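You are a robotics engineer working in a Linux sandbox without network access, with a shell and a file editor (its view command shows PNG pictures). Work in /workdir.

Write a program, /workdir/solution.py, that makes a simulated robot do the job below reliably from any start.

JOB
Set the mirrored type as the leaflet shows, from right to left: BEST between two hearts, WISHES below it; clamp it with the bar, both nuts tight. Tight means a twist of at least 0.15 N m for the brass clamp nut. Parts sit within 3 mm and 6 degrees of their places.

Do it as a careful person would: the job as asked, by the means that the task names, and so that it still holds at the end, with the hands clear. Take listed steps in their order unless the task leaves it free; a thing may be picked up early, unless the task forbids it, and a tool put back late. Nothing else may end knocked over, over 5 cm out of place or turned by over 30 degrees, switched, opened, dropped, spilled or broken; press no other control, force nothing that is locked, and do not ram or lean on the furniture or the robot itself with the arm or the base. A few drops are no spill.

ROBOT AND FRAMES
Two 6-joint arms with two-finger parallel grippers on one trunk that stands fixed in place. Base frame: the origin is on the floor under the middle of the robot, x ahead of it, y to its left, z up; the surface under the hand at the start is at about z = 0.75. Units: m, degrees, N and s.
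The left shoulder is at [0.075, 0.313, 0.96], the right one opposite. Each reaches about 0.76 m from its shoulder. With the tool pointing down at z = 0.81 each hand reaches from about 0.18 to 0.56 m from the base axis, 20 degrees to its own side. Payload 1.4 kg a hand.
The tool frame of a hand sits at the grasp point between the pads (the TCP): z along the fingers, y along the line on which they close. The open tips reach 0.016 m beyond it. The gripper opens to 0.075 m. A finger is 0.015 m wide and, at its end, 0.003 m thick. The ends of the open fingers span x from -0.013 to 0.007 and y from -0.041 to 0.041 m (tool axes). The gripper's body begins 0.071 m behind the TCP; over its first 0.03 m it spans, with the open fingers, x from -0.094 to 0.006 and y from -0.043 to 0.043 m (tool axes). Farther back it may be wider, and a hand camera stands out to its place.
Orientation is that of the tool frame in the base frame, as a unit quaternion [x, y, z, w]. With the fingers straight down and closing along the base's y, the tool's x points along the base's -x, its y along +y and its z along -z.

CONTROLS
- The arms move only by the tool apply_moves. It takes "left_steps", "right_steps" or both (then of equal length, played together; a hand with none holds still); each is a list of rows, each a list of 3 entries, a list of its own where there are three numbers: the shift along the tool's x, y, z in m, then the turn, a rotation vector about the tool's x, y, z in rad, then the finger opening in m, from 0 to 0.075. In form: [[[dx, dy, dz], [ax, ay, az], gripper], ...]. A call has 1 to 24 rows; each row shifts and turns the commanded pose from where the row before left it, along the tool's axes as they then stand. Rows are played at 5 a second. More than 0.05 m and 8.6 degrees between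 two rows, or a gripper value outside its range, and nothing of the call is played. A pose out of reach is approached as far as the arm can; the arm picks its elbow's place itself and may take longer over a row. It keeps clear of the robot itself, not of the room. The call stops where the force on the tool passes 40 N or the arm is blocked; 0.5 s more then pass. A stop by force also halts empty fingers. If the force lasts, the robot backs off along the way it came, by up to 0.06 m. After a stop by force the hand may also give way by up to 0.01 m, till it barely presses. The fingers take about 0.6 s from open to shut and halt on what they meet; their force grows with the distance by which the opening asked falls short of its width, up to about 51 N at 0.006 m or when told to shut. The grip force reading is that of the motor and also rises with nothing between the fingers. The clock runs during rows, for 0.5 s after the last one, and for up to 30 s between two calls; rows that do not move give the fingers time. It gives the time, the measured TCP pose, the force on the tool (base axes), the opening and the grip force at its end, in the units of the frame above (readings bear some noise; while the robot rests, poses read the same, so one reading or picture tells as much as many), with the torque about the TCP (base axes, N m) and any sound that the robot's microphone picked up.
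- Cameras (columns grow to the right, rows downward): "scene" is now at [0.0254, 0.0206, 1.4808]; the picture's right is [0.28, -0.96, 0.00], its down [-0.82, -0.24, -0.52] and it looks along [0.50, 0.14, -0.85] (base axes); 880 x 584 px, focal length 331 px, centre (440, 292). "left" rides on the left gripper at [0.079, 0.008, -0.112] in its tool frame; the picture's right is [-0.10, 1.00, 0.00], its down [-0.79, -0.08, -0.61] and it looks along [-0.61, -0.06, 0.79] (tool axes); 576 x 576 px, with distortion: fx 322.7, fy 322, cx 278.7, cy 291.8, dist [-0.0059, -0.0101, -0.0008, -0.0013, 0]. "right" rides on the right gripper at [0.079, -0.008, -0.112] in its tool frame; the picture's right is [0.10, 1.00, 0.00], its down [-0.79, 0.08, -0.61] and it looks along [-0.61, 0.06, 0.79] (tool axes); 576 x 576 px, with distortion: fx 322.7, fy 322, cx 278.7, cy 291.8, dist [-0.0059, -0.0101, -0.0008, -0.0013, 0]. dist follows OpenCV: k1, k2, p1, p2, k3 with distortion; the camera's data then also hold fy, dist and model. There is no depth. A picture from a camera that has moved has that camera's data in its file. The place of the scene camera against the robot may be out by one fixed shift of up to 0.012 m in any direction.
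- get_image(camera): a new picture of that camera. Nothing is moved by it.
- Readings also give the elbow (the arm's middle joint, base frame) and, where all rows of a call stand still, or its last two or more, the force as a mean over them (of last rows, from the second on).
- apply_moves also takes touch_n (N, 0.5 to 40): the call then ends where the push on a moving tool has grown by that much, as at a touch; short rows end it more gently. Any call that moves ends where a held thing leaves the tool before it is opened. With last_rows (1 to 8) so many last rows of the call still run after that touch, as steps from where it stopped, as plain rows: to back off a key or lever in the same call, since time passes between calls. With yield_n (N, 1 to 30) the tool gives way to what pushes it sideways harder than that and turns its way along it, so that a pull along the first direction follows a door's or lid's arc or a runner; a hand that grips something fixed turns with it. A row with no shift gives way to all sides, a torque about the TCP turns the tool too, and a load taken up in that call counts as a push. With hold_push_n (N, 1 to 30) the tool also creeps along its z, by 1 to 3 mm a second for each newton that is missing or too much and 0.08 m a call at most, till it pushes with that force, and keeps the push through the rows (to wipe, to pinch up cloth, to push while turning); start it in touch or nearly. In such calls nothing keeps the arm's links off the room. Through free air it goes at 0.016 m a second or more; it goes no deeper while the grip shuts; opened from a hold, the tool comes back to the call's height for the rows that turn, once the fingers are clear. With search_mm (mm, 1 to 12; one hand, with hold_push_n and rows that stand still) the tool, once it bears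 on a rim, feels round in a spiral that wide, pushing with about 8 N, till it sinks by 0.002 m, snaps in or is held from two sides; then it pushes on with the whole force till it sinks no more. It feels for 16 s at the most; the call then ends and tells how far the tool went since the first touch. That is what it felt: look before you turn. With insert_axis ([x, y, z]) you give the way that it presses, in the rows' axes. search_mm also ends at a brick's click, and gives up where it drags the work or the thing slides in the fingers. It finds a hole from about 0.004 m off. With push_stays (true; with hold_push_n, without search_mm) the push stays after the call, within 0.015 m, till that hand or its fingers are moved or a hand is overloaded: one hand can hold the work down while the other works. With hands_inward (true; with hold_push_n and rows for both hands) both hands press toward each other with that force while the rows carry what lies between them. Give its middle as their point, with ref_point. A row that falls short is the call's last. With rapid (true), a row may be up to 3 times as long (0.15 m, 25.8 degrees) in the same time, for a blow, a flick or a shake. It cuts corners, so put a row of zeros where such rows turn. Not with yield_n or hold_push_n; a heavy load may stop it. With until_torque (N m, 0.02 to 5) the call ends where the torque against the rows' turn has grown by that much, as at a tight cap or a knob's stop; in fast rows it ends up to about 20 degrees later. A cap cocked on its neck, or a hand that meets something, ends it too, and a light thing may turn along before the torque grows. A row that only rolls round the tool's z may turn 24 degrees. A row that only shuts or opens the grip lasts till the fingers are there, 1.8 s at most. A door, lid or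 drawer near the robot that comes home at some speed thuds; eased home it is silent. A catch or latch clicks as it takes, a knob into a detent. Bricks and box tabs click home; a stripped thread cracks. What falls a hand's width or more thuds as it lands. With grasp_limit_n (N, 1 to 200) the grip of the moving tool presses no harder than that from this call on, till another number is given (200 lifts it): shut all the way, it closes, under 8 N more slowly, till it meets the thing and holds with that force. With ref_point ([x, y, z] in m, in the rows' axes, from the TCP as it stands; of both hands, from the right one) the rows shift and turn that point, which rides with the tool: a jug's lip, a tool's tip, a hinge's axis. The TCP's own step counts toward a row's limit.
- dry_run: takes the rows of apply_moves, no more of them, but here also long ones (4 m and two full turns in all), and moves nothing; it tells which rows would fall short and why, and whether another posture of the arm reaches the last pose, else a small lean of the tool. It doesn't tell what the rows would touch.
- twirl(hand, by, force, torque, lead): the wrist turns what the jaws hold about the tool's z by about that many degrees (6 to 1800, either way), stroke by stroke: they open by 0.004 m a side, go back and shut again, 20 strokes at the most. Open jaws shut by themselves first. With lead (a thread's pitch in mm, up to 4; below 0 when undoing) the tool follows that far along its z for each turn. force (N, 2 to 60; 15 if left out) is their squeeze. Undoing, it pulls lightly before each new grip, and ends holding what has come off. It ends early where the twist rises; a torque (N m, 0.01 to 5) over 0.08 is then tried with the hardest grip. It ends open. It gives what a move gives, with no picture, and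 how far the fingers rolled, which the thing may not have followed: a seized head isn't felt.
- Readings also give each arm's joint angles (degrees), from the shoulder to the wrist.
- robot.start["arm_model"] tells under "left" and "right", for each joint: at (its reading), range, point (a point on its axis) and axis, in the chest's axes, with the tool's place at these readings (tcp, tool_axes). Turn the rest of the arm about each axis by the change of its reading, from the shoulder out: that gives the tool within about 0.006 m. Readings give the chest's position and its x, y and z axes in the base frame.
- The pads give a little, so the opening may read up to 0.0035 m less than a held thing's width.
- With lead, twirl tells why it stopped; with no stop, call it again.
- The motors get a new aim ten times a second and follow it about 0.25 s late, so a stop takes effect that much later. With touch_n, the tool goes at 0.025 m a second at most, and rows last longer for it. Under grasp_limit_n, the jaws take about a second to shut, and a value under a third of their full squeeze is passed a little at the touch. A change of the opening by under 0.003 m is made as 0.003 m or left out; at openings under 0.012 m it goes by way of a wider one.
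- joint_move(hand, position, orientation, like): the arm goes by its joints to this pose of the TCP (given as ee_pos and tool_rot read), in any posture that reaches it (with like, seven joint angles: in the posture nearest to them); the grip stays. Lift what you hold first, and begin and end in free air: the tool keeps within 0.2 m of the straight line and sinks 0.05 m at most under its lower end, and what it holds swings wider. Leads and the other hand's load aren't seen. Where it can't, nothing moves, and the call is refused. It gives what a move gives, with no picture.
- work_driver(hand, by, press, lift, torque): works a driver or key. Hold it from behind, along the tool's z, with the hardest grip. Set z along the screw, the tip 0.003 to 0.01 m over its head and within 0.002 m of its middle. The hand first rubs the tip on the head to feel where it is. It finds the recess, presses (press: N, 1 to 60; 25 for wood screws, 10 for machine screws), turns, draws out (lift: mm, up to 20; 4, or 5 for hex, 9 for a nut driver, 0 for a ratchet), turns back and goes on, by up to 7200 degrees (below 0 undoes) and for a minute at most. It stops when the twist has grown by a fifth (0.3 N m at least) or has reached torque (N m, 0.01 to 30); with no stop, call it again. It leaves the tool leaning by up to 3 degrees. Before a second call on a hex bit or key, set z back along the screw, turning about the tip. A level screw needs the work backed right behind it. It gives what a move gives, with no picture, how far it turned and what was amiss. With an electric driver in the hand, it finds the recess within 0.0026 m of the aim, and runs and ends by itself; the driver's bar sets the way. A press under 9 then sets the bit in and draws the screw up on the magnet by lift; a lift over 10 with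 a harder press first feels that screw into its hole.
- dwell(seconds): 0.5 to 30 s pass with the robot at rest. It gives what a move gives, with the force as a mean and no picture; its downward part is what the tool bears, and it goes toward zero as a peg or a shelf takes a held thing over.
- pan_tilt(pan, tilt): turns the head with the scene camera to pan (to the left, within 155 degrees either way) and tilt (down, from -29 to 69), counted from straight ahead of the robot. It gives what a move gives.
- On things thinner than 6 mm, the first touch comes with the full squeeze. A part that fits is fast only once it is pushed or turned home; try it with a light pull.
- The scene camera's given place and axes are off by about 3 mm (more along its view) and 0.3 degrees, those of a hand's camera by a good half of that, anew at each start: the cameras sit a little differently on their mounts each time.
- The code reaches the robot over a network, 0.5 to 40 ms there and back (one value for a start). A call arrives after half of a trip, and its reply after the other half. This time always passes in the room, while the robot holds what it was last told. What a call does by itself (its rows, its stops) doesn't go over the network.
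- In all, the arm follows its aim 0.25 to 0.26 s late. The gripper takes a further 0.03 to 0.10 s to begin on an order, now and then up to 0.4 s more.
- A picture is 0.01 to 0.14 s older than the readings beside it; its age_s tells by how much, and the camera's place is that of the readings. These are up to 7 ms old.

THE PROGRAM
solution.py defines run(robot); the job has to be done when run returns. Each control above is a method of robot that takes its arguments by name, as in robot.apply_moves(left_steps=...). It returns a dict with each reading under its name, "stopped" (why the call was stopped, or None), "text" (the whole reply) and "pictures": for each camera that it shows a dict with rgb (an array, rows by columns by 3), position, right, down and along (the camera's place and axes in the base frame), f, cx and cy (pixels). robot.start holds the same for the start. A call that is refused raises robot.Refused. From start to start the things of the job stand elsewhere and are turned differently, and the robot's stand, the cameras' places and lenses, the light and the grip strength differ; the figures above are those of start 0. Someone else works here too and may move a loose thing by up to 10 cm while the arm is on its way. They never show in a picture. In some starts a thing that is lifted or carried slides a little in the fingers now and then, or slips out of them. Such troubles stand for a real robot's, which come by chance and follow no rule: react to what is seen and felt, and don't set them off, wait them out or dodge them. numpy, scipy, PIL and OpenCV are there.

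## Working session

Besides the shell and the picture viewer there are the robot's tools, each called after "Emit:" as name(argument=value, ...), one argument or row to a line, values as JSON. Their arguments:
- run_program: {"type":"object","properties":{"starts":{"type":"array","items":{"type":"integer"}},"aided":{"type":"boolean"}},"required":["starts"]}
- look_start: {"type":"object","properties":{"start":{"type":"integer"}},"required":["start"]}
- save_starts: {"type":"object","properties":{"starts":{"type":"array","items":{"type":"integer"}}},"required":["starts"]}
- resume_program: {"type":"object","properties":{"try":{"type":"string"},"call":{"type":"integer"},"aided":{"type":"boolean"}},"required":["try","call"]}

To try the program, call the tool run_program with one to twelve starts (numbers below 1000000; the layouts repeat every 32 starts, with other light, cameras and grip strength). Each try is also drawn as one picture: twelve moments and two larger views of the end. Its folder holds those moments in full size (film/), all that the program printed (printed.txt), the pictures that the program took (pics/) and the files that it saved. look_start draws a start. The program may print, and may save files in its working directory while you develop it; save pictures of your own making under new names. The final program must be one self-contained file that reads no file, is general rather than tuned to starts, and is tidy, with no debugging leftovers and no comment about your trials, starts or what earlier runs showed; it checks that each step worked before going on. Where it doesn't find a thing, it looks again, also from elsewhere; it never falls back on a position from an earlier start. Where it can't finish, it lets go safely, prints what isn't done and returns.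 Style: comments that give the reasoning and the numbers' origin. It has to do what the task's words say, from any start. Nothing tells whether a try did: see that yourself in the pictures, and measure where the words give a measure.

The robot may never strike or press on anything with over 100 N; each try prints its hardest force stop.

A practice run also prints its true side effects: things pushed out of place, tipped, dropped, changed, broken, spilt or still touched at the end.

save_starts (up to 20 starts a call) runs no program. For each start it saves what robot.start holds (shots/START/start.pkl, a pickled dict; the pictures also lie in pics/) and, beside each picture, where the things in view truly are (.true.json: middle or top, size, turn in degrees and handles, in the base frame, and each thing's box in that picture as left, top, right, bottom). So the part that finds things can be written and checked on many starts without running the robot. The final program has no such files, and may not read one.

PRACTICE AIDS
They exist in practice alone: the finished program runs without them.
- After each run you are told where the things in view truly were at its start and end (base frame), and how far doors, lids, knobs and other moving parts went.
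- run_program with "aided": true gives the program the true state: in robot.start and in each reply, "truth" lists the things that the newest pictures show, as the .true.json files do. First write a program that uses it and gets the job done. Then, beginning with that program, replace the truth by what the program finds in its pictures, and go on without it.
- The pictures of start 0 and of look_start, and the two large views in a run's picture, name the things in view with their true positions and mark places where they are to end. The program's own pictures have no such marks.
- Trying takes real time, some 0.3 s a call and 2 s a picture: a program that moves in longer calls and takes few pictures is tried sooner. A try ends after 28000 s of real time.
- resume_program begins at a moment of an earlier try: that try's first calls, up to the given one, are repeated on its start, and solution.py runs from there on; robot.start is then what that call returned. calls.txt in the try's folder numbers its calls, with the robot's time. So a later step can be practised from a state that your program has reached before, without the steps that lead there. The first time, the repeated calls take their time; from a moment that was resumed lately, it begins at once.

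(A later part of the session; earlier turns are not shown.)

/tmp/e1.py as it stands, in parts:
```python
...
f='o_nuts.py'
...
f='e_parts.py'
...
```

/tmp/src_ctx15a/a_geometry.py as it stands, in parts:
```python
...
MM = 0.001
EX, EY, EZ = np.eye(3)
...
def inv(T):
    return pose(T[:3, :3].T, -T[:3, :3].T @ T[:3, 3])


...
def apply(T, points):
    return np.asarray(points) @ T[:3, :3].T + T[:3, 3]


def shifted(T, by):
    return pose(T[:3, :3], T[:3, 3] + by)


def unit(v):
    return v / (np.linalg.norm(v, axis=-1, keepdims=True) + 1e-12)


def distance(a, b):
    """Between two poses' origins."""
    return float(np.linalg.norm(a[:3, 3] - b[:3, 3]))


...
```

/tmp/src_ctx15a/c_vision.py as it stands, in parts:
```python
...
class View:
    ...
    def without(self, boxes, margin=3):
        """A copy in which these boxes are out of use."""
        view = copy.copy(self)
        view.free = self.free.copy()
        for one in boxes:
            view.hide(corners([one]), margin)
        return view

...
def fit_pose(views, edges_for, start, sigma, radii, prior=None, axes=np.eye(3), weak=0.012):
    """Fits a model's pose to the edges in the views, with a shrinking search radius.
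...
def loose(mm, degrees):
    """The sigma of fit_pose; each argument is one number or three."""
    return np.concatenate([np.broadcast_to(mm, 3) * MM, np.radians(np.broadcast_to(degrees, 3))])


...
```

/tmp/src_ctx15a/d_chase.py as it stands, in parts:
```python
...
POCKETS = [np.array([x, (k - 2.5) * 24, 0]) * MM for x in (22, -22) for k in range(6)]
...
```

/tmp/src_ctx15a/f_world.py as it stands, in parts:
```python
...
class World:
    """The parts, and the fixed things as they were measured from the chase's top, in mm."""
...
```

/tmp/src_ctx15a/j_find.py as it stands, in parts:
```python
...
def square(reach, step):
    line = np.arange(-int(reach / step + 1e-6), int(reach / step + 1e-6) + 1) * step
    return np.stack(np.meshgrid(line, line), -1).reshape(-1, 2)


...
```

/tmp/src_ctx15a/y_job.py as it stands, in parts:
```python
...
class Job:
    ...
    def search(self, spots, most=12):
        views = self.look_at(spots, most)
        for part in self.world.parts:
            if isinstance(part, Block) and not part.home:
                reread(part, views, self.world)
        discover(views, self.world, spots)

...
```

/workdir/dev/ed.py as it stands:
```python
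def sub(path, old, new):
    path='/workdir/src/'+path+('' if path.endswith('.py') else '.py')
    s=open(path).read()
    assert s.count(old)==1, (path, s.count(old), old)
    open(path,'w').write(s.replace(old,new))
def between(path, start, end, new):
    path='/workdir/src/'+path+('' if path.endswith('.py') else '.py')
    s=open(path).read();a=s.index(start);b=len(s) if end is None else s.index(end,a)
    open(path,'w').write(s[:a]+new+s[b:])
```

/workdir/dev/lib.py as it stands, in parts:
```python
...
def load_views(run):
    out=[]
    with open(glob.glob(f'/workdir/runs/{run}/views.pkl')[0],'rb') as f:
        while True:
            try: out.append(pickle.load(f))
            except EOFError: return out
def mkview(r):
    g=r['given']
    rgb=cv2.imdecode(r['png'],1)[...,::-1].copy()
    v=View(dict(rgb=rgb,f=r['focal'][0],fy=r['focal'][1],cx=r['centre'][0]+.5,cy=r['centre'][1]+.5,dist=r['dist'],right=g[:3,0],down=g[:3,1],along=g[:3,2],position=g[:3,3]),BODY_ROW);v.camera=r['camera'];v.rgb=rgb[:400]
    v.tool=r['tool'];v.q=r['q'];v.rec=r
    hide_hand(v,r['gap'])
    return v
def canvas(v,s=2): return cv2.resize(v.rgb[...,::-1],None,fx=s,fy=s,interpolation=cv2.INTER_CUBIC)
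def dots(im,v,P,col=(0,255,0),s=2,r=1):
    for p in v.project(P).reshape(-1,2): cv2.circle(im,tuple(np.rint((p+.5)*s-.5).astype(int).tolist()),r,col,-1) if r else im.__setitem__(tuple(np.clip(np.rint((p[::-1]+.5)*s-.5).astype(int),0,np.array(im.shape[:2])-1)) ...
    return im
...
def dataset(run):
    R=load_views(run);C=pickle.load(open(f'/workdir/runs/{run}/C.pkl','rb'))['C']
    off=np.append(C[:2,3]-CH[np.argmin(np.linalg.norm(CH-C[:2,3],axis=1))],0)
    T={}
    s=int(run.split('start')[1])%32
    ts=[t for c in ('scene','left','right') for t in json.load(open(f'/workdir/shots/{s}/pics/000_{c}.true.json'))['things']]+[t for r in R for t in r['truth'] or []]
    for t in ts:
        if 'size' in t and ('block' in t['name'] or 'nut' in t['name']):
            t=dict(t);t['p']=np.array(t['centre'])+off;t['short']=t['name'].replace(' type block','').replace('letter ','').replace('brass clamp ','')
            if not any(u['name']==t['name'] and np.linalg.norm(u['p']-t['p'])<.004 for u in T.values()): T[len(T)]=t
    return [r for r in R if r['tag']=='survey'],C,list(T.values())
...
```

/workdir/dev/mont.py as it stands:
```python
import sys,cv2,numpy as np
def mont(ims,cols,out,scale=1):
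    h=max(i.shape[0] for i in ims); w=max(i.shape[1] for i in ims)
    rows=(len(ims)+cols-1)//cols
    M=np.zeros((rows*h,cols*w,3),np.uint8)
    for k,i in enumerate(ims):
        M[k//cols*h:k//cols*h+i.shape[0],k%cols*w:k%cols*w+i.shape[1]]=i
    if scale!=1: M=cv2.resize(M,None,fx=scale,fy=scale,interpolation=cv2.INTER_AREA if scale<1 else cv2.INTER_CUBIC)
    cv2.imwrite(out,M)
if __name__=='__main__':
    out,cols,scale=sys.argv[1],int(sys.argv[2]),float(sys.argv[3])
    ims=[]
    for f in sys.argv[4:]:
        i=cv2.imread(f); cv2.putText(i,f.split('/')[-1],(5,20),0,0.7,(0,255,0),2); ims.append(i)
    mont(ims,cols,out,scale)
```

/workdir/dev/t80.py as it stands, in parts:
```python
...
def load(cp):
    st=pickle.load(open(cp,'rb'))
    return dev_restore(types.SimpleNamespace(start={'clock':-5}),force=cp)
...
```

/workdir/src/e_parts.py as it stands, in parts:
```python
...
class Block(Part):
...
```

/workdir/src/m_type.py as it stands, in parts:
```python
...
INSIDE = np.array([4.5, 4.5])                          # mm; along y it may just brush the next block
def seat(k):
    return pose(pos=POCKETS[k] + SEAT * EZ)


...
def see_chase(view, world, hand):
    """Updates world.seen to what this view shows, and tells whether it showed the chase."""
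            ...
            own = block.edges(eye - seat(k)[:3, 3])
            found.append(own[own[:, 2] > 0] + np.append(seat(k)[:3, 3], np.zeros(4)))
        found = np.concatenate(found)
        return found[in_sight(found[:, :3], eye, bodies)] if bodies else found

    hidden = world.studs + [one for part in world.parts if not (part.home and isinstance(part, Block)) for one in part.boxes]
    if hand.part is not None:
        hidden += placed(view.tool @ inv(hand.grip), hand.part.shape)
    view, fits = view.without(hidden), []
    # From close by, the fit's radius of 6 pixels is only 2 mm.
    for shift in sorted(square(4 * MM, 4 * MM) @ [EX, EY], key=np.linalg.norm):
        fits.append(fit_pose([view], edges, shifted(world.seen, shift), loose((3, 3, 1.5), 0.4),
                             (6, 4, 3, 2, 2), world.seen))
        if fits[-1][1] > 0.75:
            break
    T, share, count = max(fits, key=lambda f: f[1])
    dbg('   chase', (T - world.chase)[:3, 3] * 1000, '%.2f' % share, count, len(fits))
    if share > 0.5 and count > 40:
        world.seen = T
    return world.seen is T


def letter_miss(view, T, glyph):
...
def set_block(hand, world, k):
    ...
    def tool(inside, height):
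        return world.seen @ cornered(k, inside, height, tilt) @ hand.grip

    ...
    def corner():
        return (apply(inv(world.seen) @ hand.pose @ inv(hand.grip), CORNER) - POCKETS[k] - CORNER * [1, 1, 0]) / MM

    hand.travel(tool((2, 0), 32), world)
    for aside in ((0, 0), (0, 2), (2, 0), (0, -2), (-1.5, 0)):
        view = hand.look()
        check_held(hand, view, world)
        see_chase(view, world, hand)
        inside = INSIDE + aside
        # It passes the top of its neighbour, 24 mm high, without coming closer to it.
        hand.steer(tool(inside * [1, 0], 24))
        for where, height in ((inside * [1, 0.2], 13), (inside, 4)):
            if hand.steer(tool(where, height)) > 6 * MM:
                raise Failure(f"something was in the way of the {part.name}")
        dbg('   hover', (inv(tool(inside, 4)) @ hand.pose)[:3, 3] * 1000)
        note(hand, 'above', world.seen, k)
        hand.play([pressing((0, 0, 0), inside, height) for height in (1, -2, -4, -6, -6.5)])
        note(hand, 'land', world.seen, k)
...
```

View /tmp/a.png

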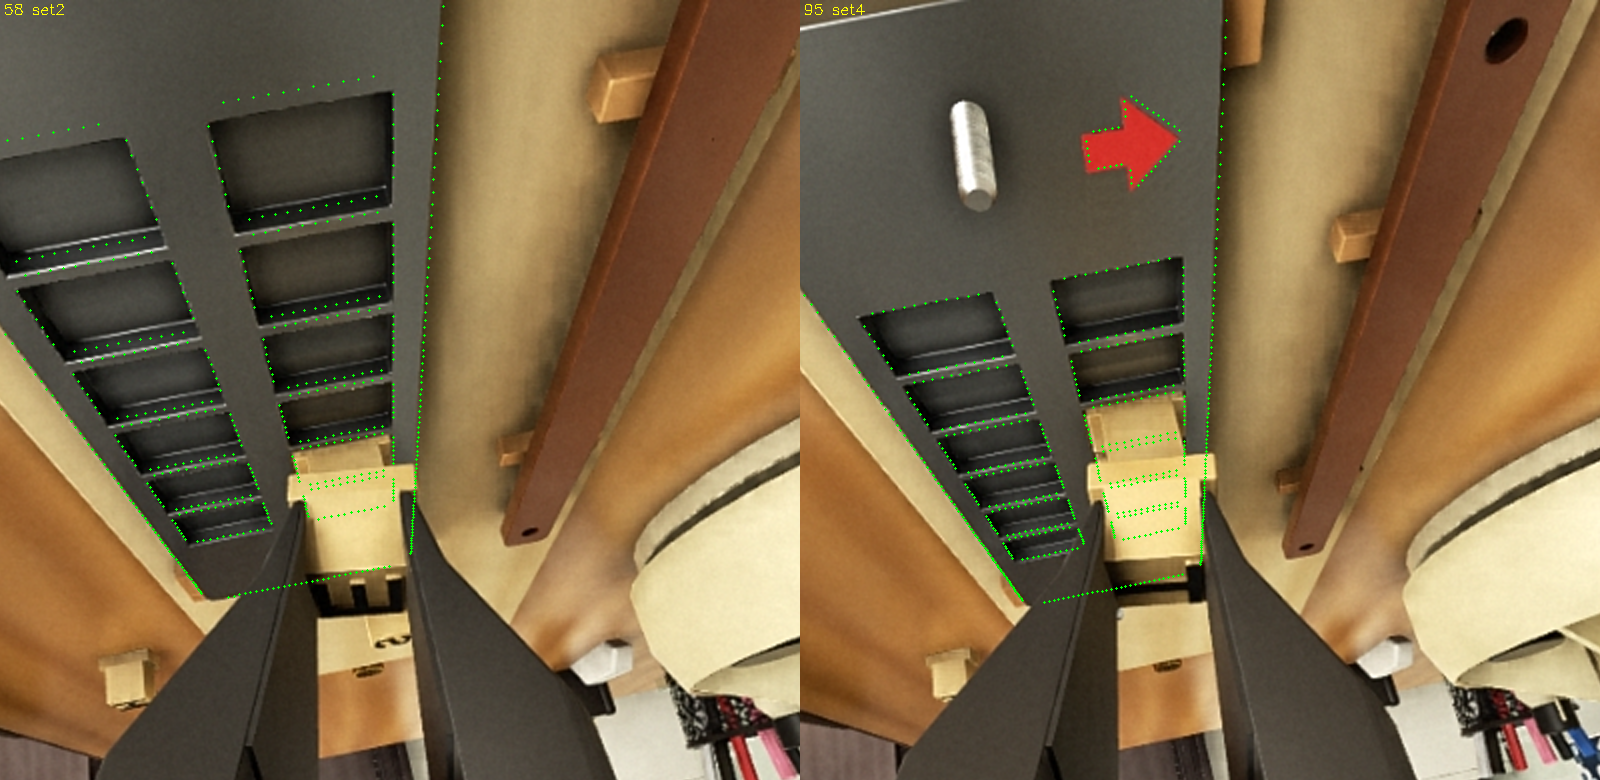

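```bash
cd /workdir && cat src/d_chase.py; sed -n 60,228p src/c_vision.py
```

```text
# ---------------------------------------------------------------- the chase
# Sizes were measured in close pictures. The chase's frame lies in the middle of its top face,
# x along the red arrow (the letters' up), y to the left.

DESK_Z, BOARD_Z, CHASE_Z, STUD_TOP_Z, TYPE_TOP_Z = 0.750, 0.759, 0.771, 0.792, 0.795
DESK_FRONT = -255 * MM
CHASE_HALF = np.array([45, 125]) * MM
POCKET_HALF = np.array([15.3, 10.35]) * MM
POCKETS = [np.array([x, (k - 2.5) * 24, 0]) * MM for x in (22, -22) for k in range(6)]
TEXT = ["heart", "B", "E", "S", "T", "heart", "W", "I", "S", "H", "E", "S"]   # as POCKETS: from the right
STUD_Y = 108 * MM
ARROW = np.array([[19.25, 94.45, 0], [27, 94.45, 0], [27, 88.5, 0], [38, 98, 0],
                  [27, 107.5, 0], [27, 101.55, 0], [19.25, 101.55, 0]]) * MM


def chase_edges(step=4 * MM, filled=()):
    """A function that gives the chase's edge points for a camera at a given place."""
    fixed = [edge_points(ARROW, REDDER, step / 2, trim=1 * MM)]
    fixed += [edge_points(rectangle(*POCKET_HALF, 0, *place[:2]), DARKER, step, trim=2 * MM)
              for k, place in enumerate(POCKETS) if k not in filled]
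    rim = rectangle(*CHASE_HALF, 0)
    sides = [(a, np.cross(unit(b - a), EZ), edge_points([a, b], GREYER, step, False, 8 * MM))
             for a, b in zip(rim, np.roll(rim, -1, 0))]

    def visible(eye):
        # A side that faces the camera is as grey as the top, so its upper edge doesn't show.
        return np.concatenate(fixed + [points for a, out, points in sides if (eye - a) @ out < 0])
    return visible


def search_picture(view, guesses, reach, coarse=chase_edges(10 * MM)):
    """The three poses, each a guess shifted by up to reach pixels, in which these edges fit best."""
    maps = edge_maps(view, (DARKER, GREYER, REDDER), 1)
    found = []
    for guess in guesses:
        scores, shifts = shift_scores(view, maps, guess, coarse(apply(inv(guess), view.camera[:3, 3])), reach, 2)
        down, right = np.unravel_index(scores.argmax(), scores.shape)
        found.append((scores.max(), moved_in_picture(view, guess, shifts[[right, down]])))
    return [T for _, T in sorted(found, key=lambda f: -f[0])[:3]]
                cv2.polylines(self.free, [hull], True, 0, 2 * margin)

    def without(self, boxes, margin=3):
        """A copy in which these boxes are out of use."""
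        view = copy.copy(self)
        view.free = self.free.copy()
        for one in boxes:
            view.hide(corners([one]), margin)
        return view

    def sees(self, px, border=4):
        """Which pixels lie in the picture and are in use."""
        h, w = self.free.shape
        x, y = np.rint(px[..., 0]).astype(int), np.rint(px[..., 1]).astype(int)
        inside = (x >= border) & (x < w - border) & (y >= border) & (y < h - border)
        return inside & (self.free[np.clip(y, 0, h - 1), np.clip(x, 0, w - 1)] > 0)


# An edge point is a row: place (3), tangent (3), kind. Seen from outside a face whose outline runs
# anticlockwise, the kind tells what lies inside the outline.
ANY, DARKER, LIGHTER, GREYER, REDDER = range(5)


def edge_points(outline, kind, step, closed=True, trim=0.0):
    outline = np.asarray(outline, float)
    out = []
    for a, b in zip(outline, np.roll(outline, -1, 0) if closed else outline[1:]):
        length = np.linalg.norm(b - a)
        count = max(1, int(round((length - 2 * trim) / step)))
        along = (trim + (np.arange(count) + 0.5) / count * (length - 2 * trim)) / length
        out.append(np.column_stack([a + along[:, None] * (b - a),
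                                    np.tile(np.append((b - a) / length, kind), (count, 1))]))
    return np.concatenate(out)


def rectangle(half_x, half_y, z, x=0.0, y=0.0):
    return np.array([[x + half_x, y + half_y, z], [x - half_x, y + half_y, z],
                     [x - half_x, y - half_y, z], [x + half_x, y - half_y, z]])


def edge_pixels(view, local_pose, edges):
    """Camera-frame points, their pixels, and the picture's normals that point into the outline."""
    local = apply(local_pose, edges[:, :3])
    px = view.pixels(local)
    tangent = unit(view.pixels(local + 0.2 * MM * edges[:, 3:6] @ local_pose[:3, :3].T) - px)
    return local, px, np.stack([tangent[:, 1], -tangent[:, 0]], 1)


def edge_strength(steps, kind):
    """How well steps of (light, warm, reddish), taken inward, fit each kind of edge."""
    light, warm, reddish = steps[..., 0], steps[..., 1], steps[..., 2]
    return np.select([kind == DARKER, kind == LIGHTER, kind == GREYER, kind == REDDER],
                     [-light, light, -0.5 * warm - 0.5 * light, reddish],
                     np.sqrt(light ** 2 + 0.7 * warm ** 2))


def find_edges(view, px, normal, kind, radius):
    """The offset along each normal of the best edge within radius pixels, and its strength."""
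    offsets = np.arange(-radius - 1.0, radius + 1.01, 0.5)
    side = np.stack([-normal[:, 1], normal[:, 0]], 1)
    line = px[:, None] + offsets[:, None] * normal[:, None]
    profile = sum(view.sample(view.smooth, line + k * side[:, None]) for k in (-1, 0, 1))
    # A ratio to the mean, as the logarithm would draw a blurred edge toward its dark side.
    profile = (profile / profile.mean(1, keepdims=True)) @ MIX
    strength = edge_strength(profile[:, 2:] - profile[:, :-2], kind[:, None])
    offsets = offsets[1:-1]
    inner = strength[:, 1:-1]
    peaks = (inner >= strength[:, :-2]) & (inner >= strength[:, 2:]) & (inner > 0)
    # Beyond about 0.04 a pixel an edge is certain; of two certain ones the nearer is meant.
    merit = peaks * inner / (np.abs(inner) + 0.04) * np.exp(-0.5 * (offsets[1:-1] / radius) ** 2)
    best, rows = merit.argmax(1) + 1, np.arange(len(px))
    before, top, after = (strength[rows, best + k] for k in (-1, 0, 1))
    fraction = np.clip(0.5 * (before - after) / np.minimum(before - 2 * top + after, -1e-6), -0.5, 0.5)
    return offsets[best] + 0.5 * fraction, np.where(merit.max(1) > 0, top, 0.0)


def fit_pose(views, edges_for, start, sigma, radii, prior=None, axes=np.eye(3), weak=0.012):
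    """Fits a model's pose to the edges in the views, with a shrinking search radius.

    edges_for gives the model's visible edge points for a camera at a place in the model's frame.
    sigma is how far the pose may leave the prior: metres along, radians about these axes of the model.
    Returns the pose, the share of the visible points that lie on an edge, and their number."""
    T, prior = start.copy(), start if prior is None else prior
    axes = np.kron(np.eye(2), axes)
    stiffness = axes / np.asarray(sigma, float) ** 2 @ axes.T
    share, count = 0.0, 0
    for radius in radii:
        found = []
        for view in views:
            local_pose = inv(view.camera) @ T
            edges = edges_for(inv(local_pose)[:3, 3])
            local, px, normal = edge_pixels(view, local_pose, edges)
            keep = view.sees(px) & (local[:, 2] > 0.03)
            if keep.any():
                offset, strength = find_edges(view, px[keep], normal[keep], edges[keep, 6], radius)
                found.append((view, edges[keep, :3], px[keep] + offset[:, None] * normal[keep], normal[keep],
                              np.clip(strength / weak - 1.0, 0.0, 1.0)))
        count = sum(len(f[1]) for f in found)
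        if count < 8:
            return T, 0.0, count
        for scale in (0.6 * radius, 0.4 * radius, 0.3 * radius):
            off = inv(prior) @ T
            normal_matrix = stiffness
            gradient = -stiffness @ np.concatenate([off[:3, 3], cv2.Rodrigues(off[:3, :3])[0].ravel()])
            good = 0.0
            for view, points, target, normal, trust in found:
                local_pose = inv(view.camera) @ T
                local = apply(local_pose, points)
                miss = ((target - view.pixels(local)) * normal).sum(1)
                pull = normal * view.focal / local[:, 2:]
                pull = np.column_stack([pull, -(pull * local[:, :2]).sum(1) / local[:, 2]]) @ local_pose[:3, :3]
                jacobian = np.column_stack([pull, np.cross(points, pull)])
                weight = trust / (1 + (miss / max(scale, 0.6)) ** 2) ** 2 / max(scale, 1.0) ** 2
                normal_matrix = normal_matrix + (jacobian.T * weight) @ jacobian
                gradient = gradient + (jacobian.T * weight) @ miss
                good += (trust * (np.abs(miss) < 1.0)).sum()
            step = np.linalg.solve(normal_matrix, gradient)
            T = T @ pose(rotation(step[3:]), step[:3])
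            share = good / count
    return T, share, count


def loose(mm, degrees):
    """The sigma of fit_pose; each argument is one number or three."""
    return np.concatenate([np.broadcast_to(mm, 3) * MM, np.radians(np.broadcast_to(degrees, 3))])


def edge_maps(view, kinds, spread):
    """For each kind, 16 maps of how well each pixel's neighbourhood fits an edge of that direction."""
    gx, gy = (cv2.Sobel(view.channels, cv2.CV_32F, *d, scale=0.125) for d in ((1, 0), (0, 1)))
    kernel = np.ones((2 * spread + 1,) * 2, np.uint8)
    maps = {}
    for kind in kinds:
        size = np.hypot(edge_strength(gx, np.array(kind)), edge_strength(gy, np.array(kind)))
        maps[kind] = []
        for k in range(8 if kind == ANY else 16):
            turn = k * np.pi / 8
            across = edge_strength(gx * np.float32(np.cos(turn)) + gy * np.float32(np.sin(turn)), np.array(kind))
            fit = (np.maximum(across, 0) / (size + 1e-4)) ** 4 * size ** 2 / (size ** 2 + 0.02 ** 2)
            fit = cv2.blur(cv2.dilate(fit * view.free, kernel), kernel.shape)
            maps[kind].append(np.pad(fit, PAD))
        if kind == ANY:
            maps[kind] *= 2
    return maps


PAD = 120


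def shift_scores(view, maps, T, edges, reach, stride):
    """The model's fit for each shift of its picture by up to reach pixels, and those shifts."""
    _, px, normal = edge_pixels(view, inv(view.camera) @ T, edges)
    reach = reach // stride * stride
    shifts = np.arange(-reach, reach + 1, stride)
    total = np.zeros((len(shifts),) * 2, np.float32)
    bins = np.rint(np.arctan2(normal[:, 1], normal[:, 0]) / (np.pi / 8)).astype(int) % 16
    h, w = view.free.shape
    for (x, y), k, kind in zip(np.rint(px).astype(int).tolist(), bins.tolist(), edges[:, 6].astype(int).tolist()):
        if reach - PAD <= x < w + PAD - reach and reach - PAD <= y < h + PAD - reach:
            total += maps[kind][k][y + PAD - reach:y + PAD + reach + 1:stride, x + PAD - reach:x + PAD + reach + 1:stride]
    return total / len(edges), shifts


def moved_in_picture(view, T, shift):
    """The pose, turned about the camera so that its picture shifts by so many pixels."""
    local = apply(inv(view.camera), T[:3, 3])
    wanted = local / local[2] + np.append(shift / view.focal, 0.0)
    swing = pose(rotation(np.cross(unit(local), unit(wanted))))
    return view.camera @ swing @ inv(view.camera) @ T
```

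```bash
cd /workdir/dev && cat > t127.py <<'E'
# chase fit at the first hover of each insertion: first start vs best of several starts along y; with the logged truth error
from lib import *
import lib,re,types
out=[]
for d in sorted(glob.glob('/workdir/runs/0%s_start*/views.pkl'%sys.argv[1])):
    run=d.split('/')[-2]
    errs=[];want=False
    for l in open(d.replace('views.pkl','dev.txt')):
        if l.startswith('## bar'): break
        if l.startswith('##'): want=False
        if l.startswith('   took'): want='took'
        if l.startswith('   chase') and want=='took': errs.append(None);want='chase'
        if l.startswith('   put'): want=False
        if l.startswith('   above') and want=='chase':
            m=re.search(r"'err', (\[.*?\])",l);errs[-1]=eval(m[1]) if m else 'big';want=False
    C=pickle.load(open(f'/workdir/runs/{run}/C.pkl','rb'))['C'];last=None;n=0
    with open(d,'rb') as f:
        while True:
            try: r=pickle.load(f)
            except EOFError: break
            if r['tag']=='bar': break
            first=r['tag'].startswith('set') and last=='take';last=r['tag']
            if not first: continue
            k=int(r['tag'][3:]);v=mkview(r);W=World(C)
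            for kind,T,g in r['parts'][:-1]:
                p=globals()[kind](T);p.glyph=g
                for j in range(12):
                    if kind=='Block' and distance(T,C@seat(j))<1e-6: p.home=True;p.pocket=j
                W.parts.append(p)
            h=types.SimpleNamespace(part=Block(None),grip=r['grip'])
            fits=[]
            _f=lib.fit_pose
            def spy(views,edges,start,sigma,radii,prior):
                spy.a=(views,edges,sigma,radii,prior);return _f(views,edges,start,sigma,radii,prior)
            lib.fit_pose=spy;W.seen=r['seen'];see_chase(v,W,h);lib.fit_pose=_f;old=W.seen
            views,edges,sigma,radii,prior=spy.a
            t=time.time()
            fits=[_f(views,edges,shifted(old,y*MM*EY),sigma,(3,2,2),prior) for y in (0,3.2,-3.2)]
            P=POCKETS[k]
            rec=dict(run=run,k=k,hand=r['hand'],err=errs[n] if n<len(errs) else None,shares=[f[1] for f in fits],shifts=[(apply(f[0],P)-apply(old,P))*1000 for f in fits],cam=apply(inv(old),v.camera[:3,3])-P,t=time.time()-t);n+=1
            out.append(rec)
            b=int(np.argmax(rec['shares']))
            e=rec['err']
            if abs(rec['shifts'][b][1])>1 or e=='big' or (e and abs(e[1])>3.4): print(run[:3],run[9:],k,r['hand'][0],'err',e,np.array(rec['shares']),'dy',np.array([s[1] for s in rec['shifts']]),'cam',(rec['cam']*1000).round(),flush=True)
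pickle.dump(out,open('/tmp/t127_%s.pkl'%sys.argv[1],'wb'));print(len(out),np.mean([r['t'] for r in out]))
E
(python3 t127.py 41 > /tmp/o41.txt 2>&1 &); python3 t127.py 36; sleep 5; cat /tmp/o41.txt
```

```text
036 65 9 r err [-2.5, 3.6, -0.1] [0.94 0.49 0.47] dy [ 0.    2.85 -3.2 ] cam [ -7. -81. 166.]
036 67 2 l err [-1.4, 5.4, 1.5] [0.77 0.6  0.89] dy [-0.01  2.74 -2.41] cam [ -3. 159. 102.]
036 67 9 r err [-0.5, 3.8, 1.0] [0.87 0.55 0.44] dy [-0.    3.5  -3.72] cam [  -3. -102.  155.]
036 68 1 l err [2.3, 3.5, 0.1] [0.83 0.76 0.53] dy [-0.    2.49 -2.3 ] cam [ -9. 143.  97.]
036 73 0 r err [0.2, 4.9, 1.5] [0.9  0.57 0.46] dy [-0.    2.22 -4.23] cam [-31.  89. 176.]
036 74 0 l err [1.8, 5.1, 0.0] [0.93 0.66 0.5 ] dy [-0.01  2.69 -3.16] cam [ -2. 150.  95.]
036 74 1 l err [1.8, 3.5, 1.2] [0.87 0.46 0.49] dy [ 0.    4.76 -4.52] cam [-32.  -0. 200.]
036 74 6 l err [1.5, 3.7, -0.8] [0.92 0.48 0.45] dy [-0.    2.88 -3.31] cam [-12. 119. 138.]
036 74 8 l err [1.6, 3.6, -0.3] [0.84 0.33 0.32] dy [-0.    3.48 -3.58] cam [-32.   2. 201.]
036 74 11 l err [0.9, 3.6, 0.6] [0.83 0.4  0.35] dy [-0.    3.55 -3.55] cam [-30. -24. 196.]
036 82 11 l err [-1.5, 3.6, -0.1] [0.81 0.81 0.75] dy [-0.03  0.4  -0.69] cam [ -4. 152. 101.]
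036 83 1 r err [-2.0, 3.5, 0.6] [0.85 0.54 0.56] dy [ 0.01  1.83 -3.01] cam [  -7. -100.  151.]
036 83 2 l err [-0.4, 3.6, 0.5] [0.89 0.79 0.59] dy [-0.    2.69 -1.99] cam [ -3. 159.  75.]
036 83 8 l err [0.8, 4.5, 0.0] [0.86 0.63 0.53] dy [-0.    2.59 -3.25] cam [-10. 143. 123.]
036 83 9 r err [-3.7, 4.4, 0.0] [0.95 0.52 0.48] dy [-0.    2.82 -3.16] cam [ -8. -89. 169.]
036 86 10 r err [0.2, 3.5, 0.5] [0.86 0.43 0.44] dy [ 0.    3.7  -3.32] cam [-11. -50. 190.]
121 0.03611267893767554
041 102 2 l err [-0.9, 7.8, 2.5] [0.8  0.57 0.95] dy [-0.    3.19 -2.4 ] cam [ -8. 146. 111.]
041 102 4 l err [0.0, 7.7, 1.2] [0.86 0.73 0.57] dy [ 0.01  2.61 -2.61] cam [-10. 145. 120.]
041 102 5 l err [-1.6, 4.6, 0.7] [0.87 0.82 0.88] dy [-0.06  0.71 -0.12] cam [-10. 137. 140.]
041 103 8 r err [-2.2, 4.3, -0.2] [0.86 0.42 0.43] dy [ 0.01  3.09 -2.8 ] cam [-10. -66. 179.]
041 107 11 l err [2.7, 4.9, -0.1] [0.88 0.86 0.65] dy [-0.    0.17 -2.44] cam [-11. 141. 117.]
041 109 2 l err [0.1, 4.6, 0.7] [0.82 0.74 0.46] dy [ 0.04  2.49 -2.  ] cam [-12. 140. 114.]
041 109 5 l err [0.4, 4.5, 1.7] [0.83 0.53 0.45] dy [-0.    2.28 -2.55] cam [-32. -19. 193.]
041 110 2 l err [1.2, 5.3, -0.4] [0.87 0.74 0.6 ] dy [-0.    2.65 -2.96] cam [ -4. 161.  71.]
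041 110 4 l err [1.6, 4.4, 0.3] [0.9  0.79 0.86] dy [0.43 2.18 0.13] cam [-10. 155.  97.]
041 96 2 l err [-0.7, 7.2, 3.2] [0.75 0.59 0.93] dy [-0.02  3.26 -2.46] cam [-13. 130. 145.]
041 96 5 l err [0.6, 3.7, 0.7] [0.88 0.59 0.5 ] dy [ 0.    2.43 -3.05] cam [-31. -22. 196.]
041 96 10 l err [-1.3, 3.7, 0.3] [0.86 0.58 0.6 ] dy [-0.01  2.67 -2.73] cam [-14. 133. 144.]
107 0.036179108040355075
```

```bash
cd /workdir/dev && cat > t128.py <<'E'
import pickle,numpy as np
np.set_printoptions(precision=2,suppress=True)
R=[r for n in ('36','41') for r in pickle.load(open('/tmp/t127_%s.pkl'%n,'rb')) if isinstance(r['err'],list)]
for r in R:
    b=int(np.argmax(r['shares']));r['e']=np.array(r['err'])+r['shifts'][b];c=r['cam']-[0,0,.045];r['s']=c/np.linalg.norm(c)
for h in ('left','right'):
  for lo,hi in ((-1,-.5),(-.5,-.2),(-.2,.3),(.3,.75),(.75,.88),(.88,1)):
    E=np.array([r['e'] for r in R if r['hand']==h and lo<r['s'][1]<=hi])
    if len(E): print(h,lo,hi,len(E),'mean',E.mean(0),'sd',E.std(0),'max y',E[:,1].max(),'min',E[:,1].min())
for run in sorted({r['run'] for r in R}):
    print(run,*['%s:%s'%(h[0],' '.join('%.0f/%.0f'%(r['e'][1],10*r['s'][1]) for r in R if r['run']==run and r['hand']==h)) for h in ('left','right')])
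E
python3 t128.py
```

```text
left -0.2 0.3 29 mean [-0.35  2.01  0.87] sd [1.21 1.53 0.98] max y 4.498206100293399 min -1.500205095127881
left 0.3 0.75 1 mean [ 1.99  1.   -0.7 ] sd [0. 0. 0.] max y 1.0036103346673089 min 1.0036103346673089
left 0.75 0.88 30 mean [0.74 2.4  0.62] sd [1.07 1.23 0.95] max y 4.74350573474393 min 0.2400145175588283
left 0.88 1 19 mean [0.6  3.5  0.31] sd [1.33 1.93 0.81] max y 7.709320969043839 min -1.0042908266293176
right -1 -0.5 95 mean [-1.49  0.65  0.48] sd [1.7  1.66 0.84] max y 4.399966318725114 min -2.686562221936576
right -0.5 -0.2 51 mean [-1.04  0.8   0.47] sd [1.92 1.55 0.7 ] max y 4.305776896774348 min -2.4019815979917376
right 0.3 0.75 3 mean [-0.3   1.73  1.09] sd [0.78 2.28 0.64] max y 4.89617573607344 min -0.4029813800083156
036_start65 l:2/8 2/8 1/-2 r:2/-4 1/-5 2/-6 1/-3 3/-4 3/-4 4/-6 2/-6 2/-7
036_start66 l:2/9 2/9 1/-2 3/8 r:0/-5 0/-7 -1/-7 0/-3 -0/-4 0/-4 1/-6 0/-6
036_start67 l:3/9 1/-2 2/-2 2/-1 3/-2 r:-1/-7 3/-7 0/-8 3/-6 2/-6 3/-7 4/-7
036_start68 l:3/9 -1/9 -1/-1 1/9 2/-2 1/9 1/1 3/-2 r:-1/-7 -0/-6 3/-7 1/-7
036_start73 l: r:5/5 -1/-3 -2/-8 -2/-4 -2/-6 -1/-6 0/-3 1/-3 -2/-3 -1/-7 0/-3 1/-5
036_start74 l:5/9 4/-0 2/-2 3/-2 3/-2 3/-2 4/8 4/0 3/0 3/-1 4/-2 r:-0/-6 0/-7
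036_start82 l:3/10 4/9 r:-0/4 3/-8 1/-8 1/-9 -2/-9 -1/-4 1/-6 0/-6 1/-7 -1/-7
036_start83 l:4/10 3/9 3/9 4/9 r:-0/-7 4/-7 -0/-8 1/-4 3/-4 4/-6 2/-7 3/-7
036_start86 l: r:1/-3 0/-3 1/-4 3/-5 2/-6 2/-6 1/-3 3/-4 2/-7 0/-3 4/-3 0/-4
036_start88 l:3/8 1/8 2/8 -2/-2 1/7 1/-1 r:-1/-6 -1/-8 1/-6 -0/-6 0/-7 1/-7
041_start101 l:1/9 3/8 1/-2 0/8 0/-2 r:1/-6 2/-7 1/-7 1/-3 2/-4 3/-4 1/-6
041_start102 l:5/9 8/9 4/8 r:-0/-5 -1/-6 -2/-6 -2/-7 -0/-3
041_start103 l:2/9 3/8 3/0 3/-2 1/8 3/8 r:1/-6 2/-7 3/-4 4/-4 3/-6 -0/-7
041_start107 l:2/10 3/10 -1/-2 5/9 r:-1/-6 2/-6 1/-7 0/-3 2/-4 -0/-4 -1/-6 -1/-6
041_start108 l:2/9 2/8 1/8 0/8 3/-2 4/9 r:0/-6 2/-3 3/-4 1/-4 2/-6 3/-7
041_start109 l:5/9 4/-1 r:1/-4 1/-6 1/-7 -1/-7 -2/-3 1/-4 2/-4 -1/-6 1/-7 1/-7
041_start110 l:5/10 5/9 3/9 r:-3/-5 0/-6 -1/-7 -2/-3 -0/-5 -1/-5 -2/-6 -2/-6 -2/-7
041_start111 l:3/9 0/9 3/9 3/8 r:2/-6 -2/-6 0/-7 0/-7 0/-3 -0/-4 2/-6 2/-7
041_start114 l: r:1/4 3/-8 2/-8
041_start96 l:5/8 4/-1 4/8 r:-0/-6 0/-6 1/-7 -2/-7 -0/-3 -2/-4 2/-5 1/-6 1/-7
```

```bash
cd /workdir && python3 - <<'E'
import sys;sys.path.insert(0,'dev')
from ed import *
between('m_type.py','''    view, fits = view.without(hidden), []
''','''    T, share, count = max(fits''','''    view, fits = view.without(hidden), []

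    def fit(start, radii):
        return fit_pose([view], edges, start, loose((3, 3, 1.5), 0.4), radii, world.seen)

    # From close by, the fit's radius of 6 pixels is only 2 mm.
    for shift in sorted(square(4 * MM, 4 * MM) @ [EX, EY], key=np.linalg.norm):
        fits.append(fit(shifted(world.seen, shift), (6, 4, 3, 2, 2)))
        if fits[-1][1] > 0.75:
            break
    # The two edges of the ribs between the pockets, 3.3 mm apart, may be taken for each other.
    first = max(fits, key=lambda f: f[1])[0]
    fits += [fit(shifted(first, y * MM * EY), (3, 2, 2)) for y in (-3.3, 3.3)]
''')
sub('m_type.py','''        inside = INSIDE + aside
''','''        # A held block is about 1.5 mm nearer to the camera than it shows, which matters toward the left rim.
        inside = INSIDE + aside + (0, 1.5 * max(0.0, unit(view.camera[:3, 3] - view.tool[:3, 3])[1]))
''')
E
cd dev; python3 - <<'E'
from lib import *
R=load_views('041_start102');ims=[]
for i in (118,119,133,134,142,131):
    r=R[i];v=mkview(r);s=3;im=canvas(v,s)
    for kind,T,glyph in r.get('parts',[]):
        p=globals()[kind](T);p.glyph=glyph;E=p.edges(apply(inv(T),v.camera[:3,3]));P=apply(T,E[:,:3])
        if (apply(inv(v.camera),P)[:,2]>.03).all(): dots(im,v,P,(0,255,0),s,1)
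    im=im[130*s:310*s,190*s:370*s];cv2.putText(im,'%d %s'%(i,r['tag']),(3,14),0,.5,(0,255,255),1);ims.append(im)
    print(i,[(t['name'][:9],t['centre'],t['tilt'],t['yaw']) for t in r['truth'] if 'centre' in t and 'block' in t['name'] and t['centre'][0]<.33])
cv2.imwrite('/tmp/a.png',np.vstack([np.hstack(ims[:3]),np.hstack(ims[3:])]))
E
```

```text
118 [('letter s ', [0.312, 0.196, 0.764], 100, -29.0)]
119 [('letter s ', [0.312, 0.196, 0.764], 100, -29.0)]
133 [('letter i ', [0.271, 0.057, 0.764], 100, -31.0)]
134 [('letter i ', [0.271, 0.057, 0.764], 100, -31.0)]
142 [('letter i ', [0.271, 0.057, 0.764], 100, -31.0)]
131 []
```

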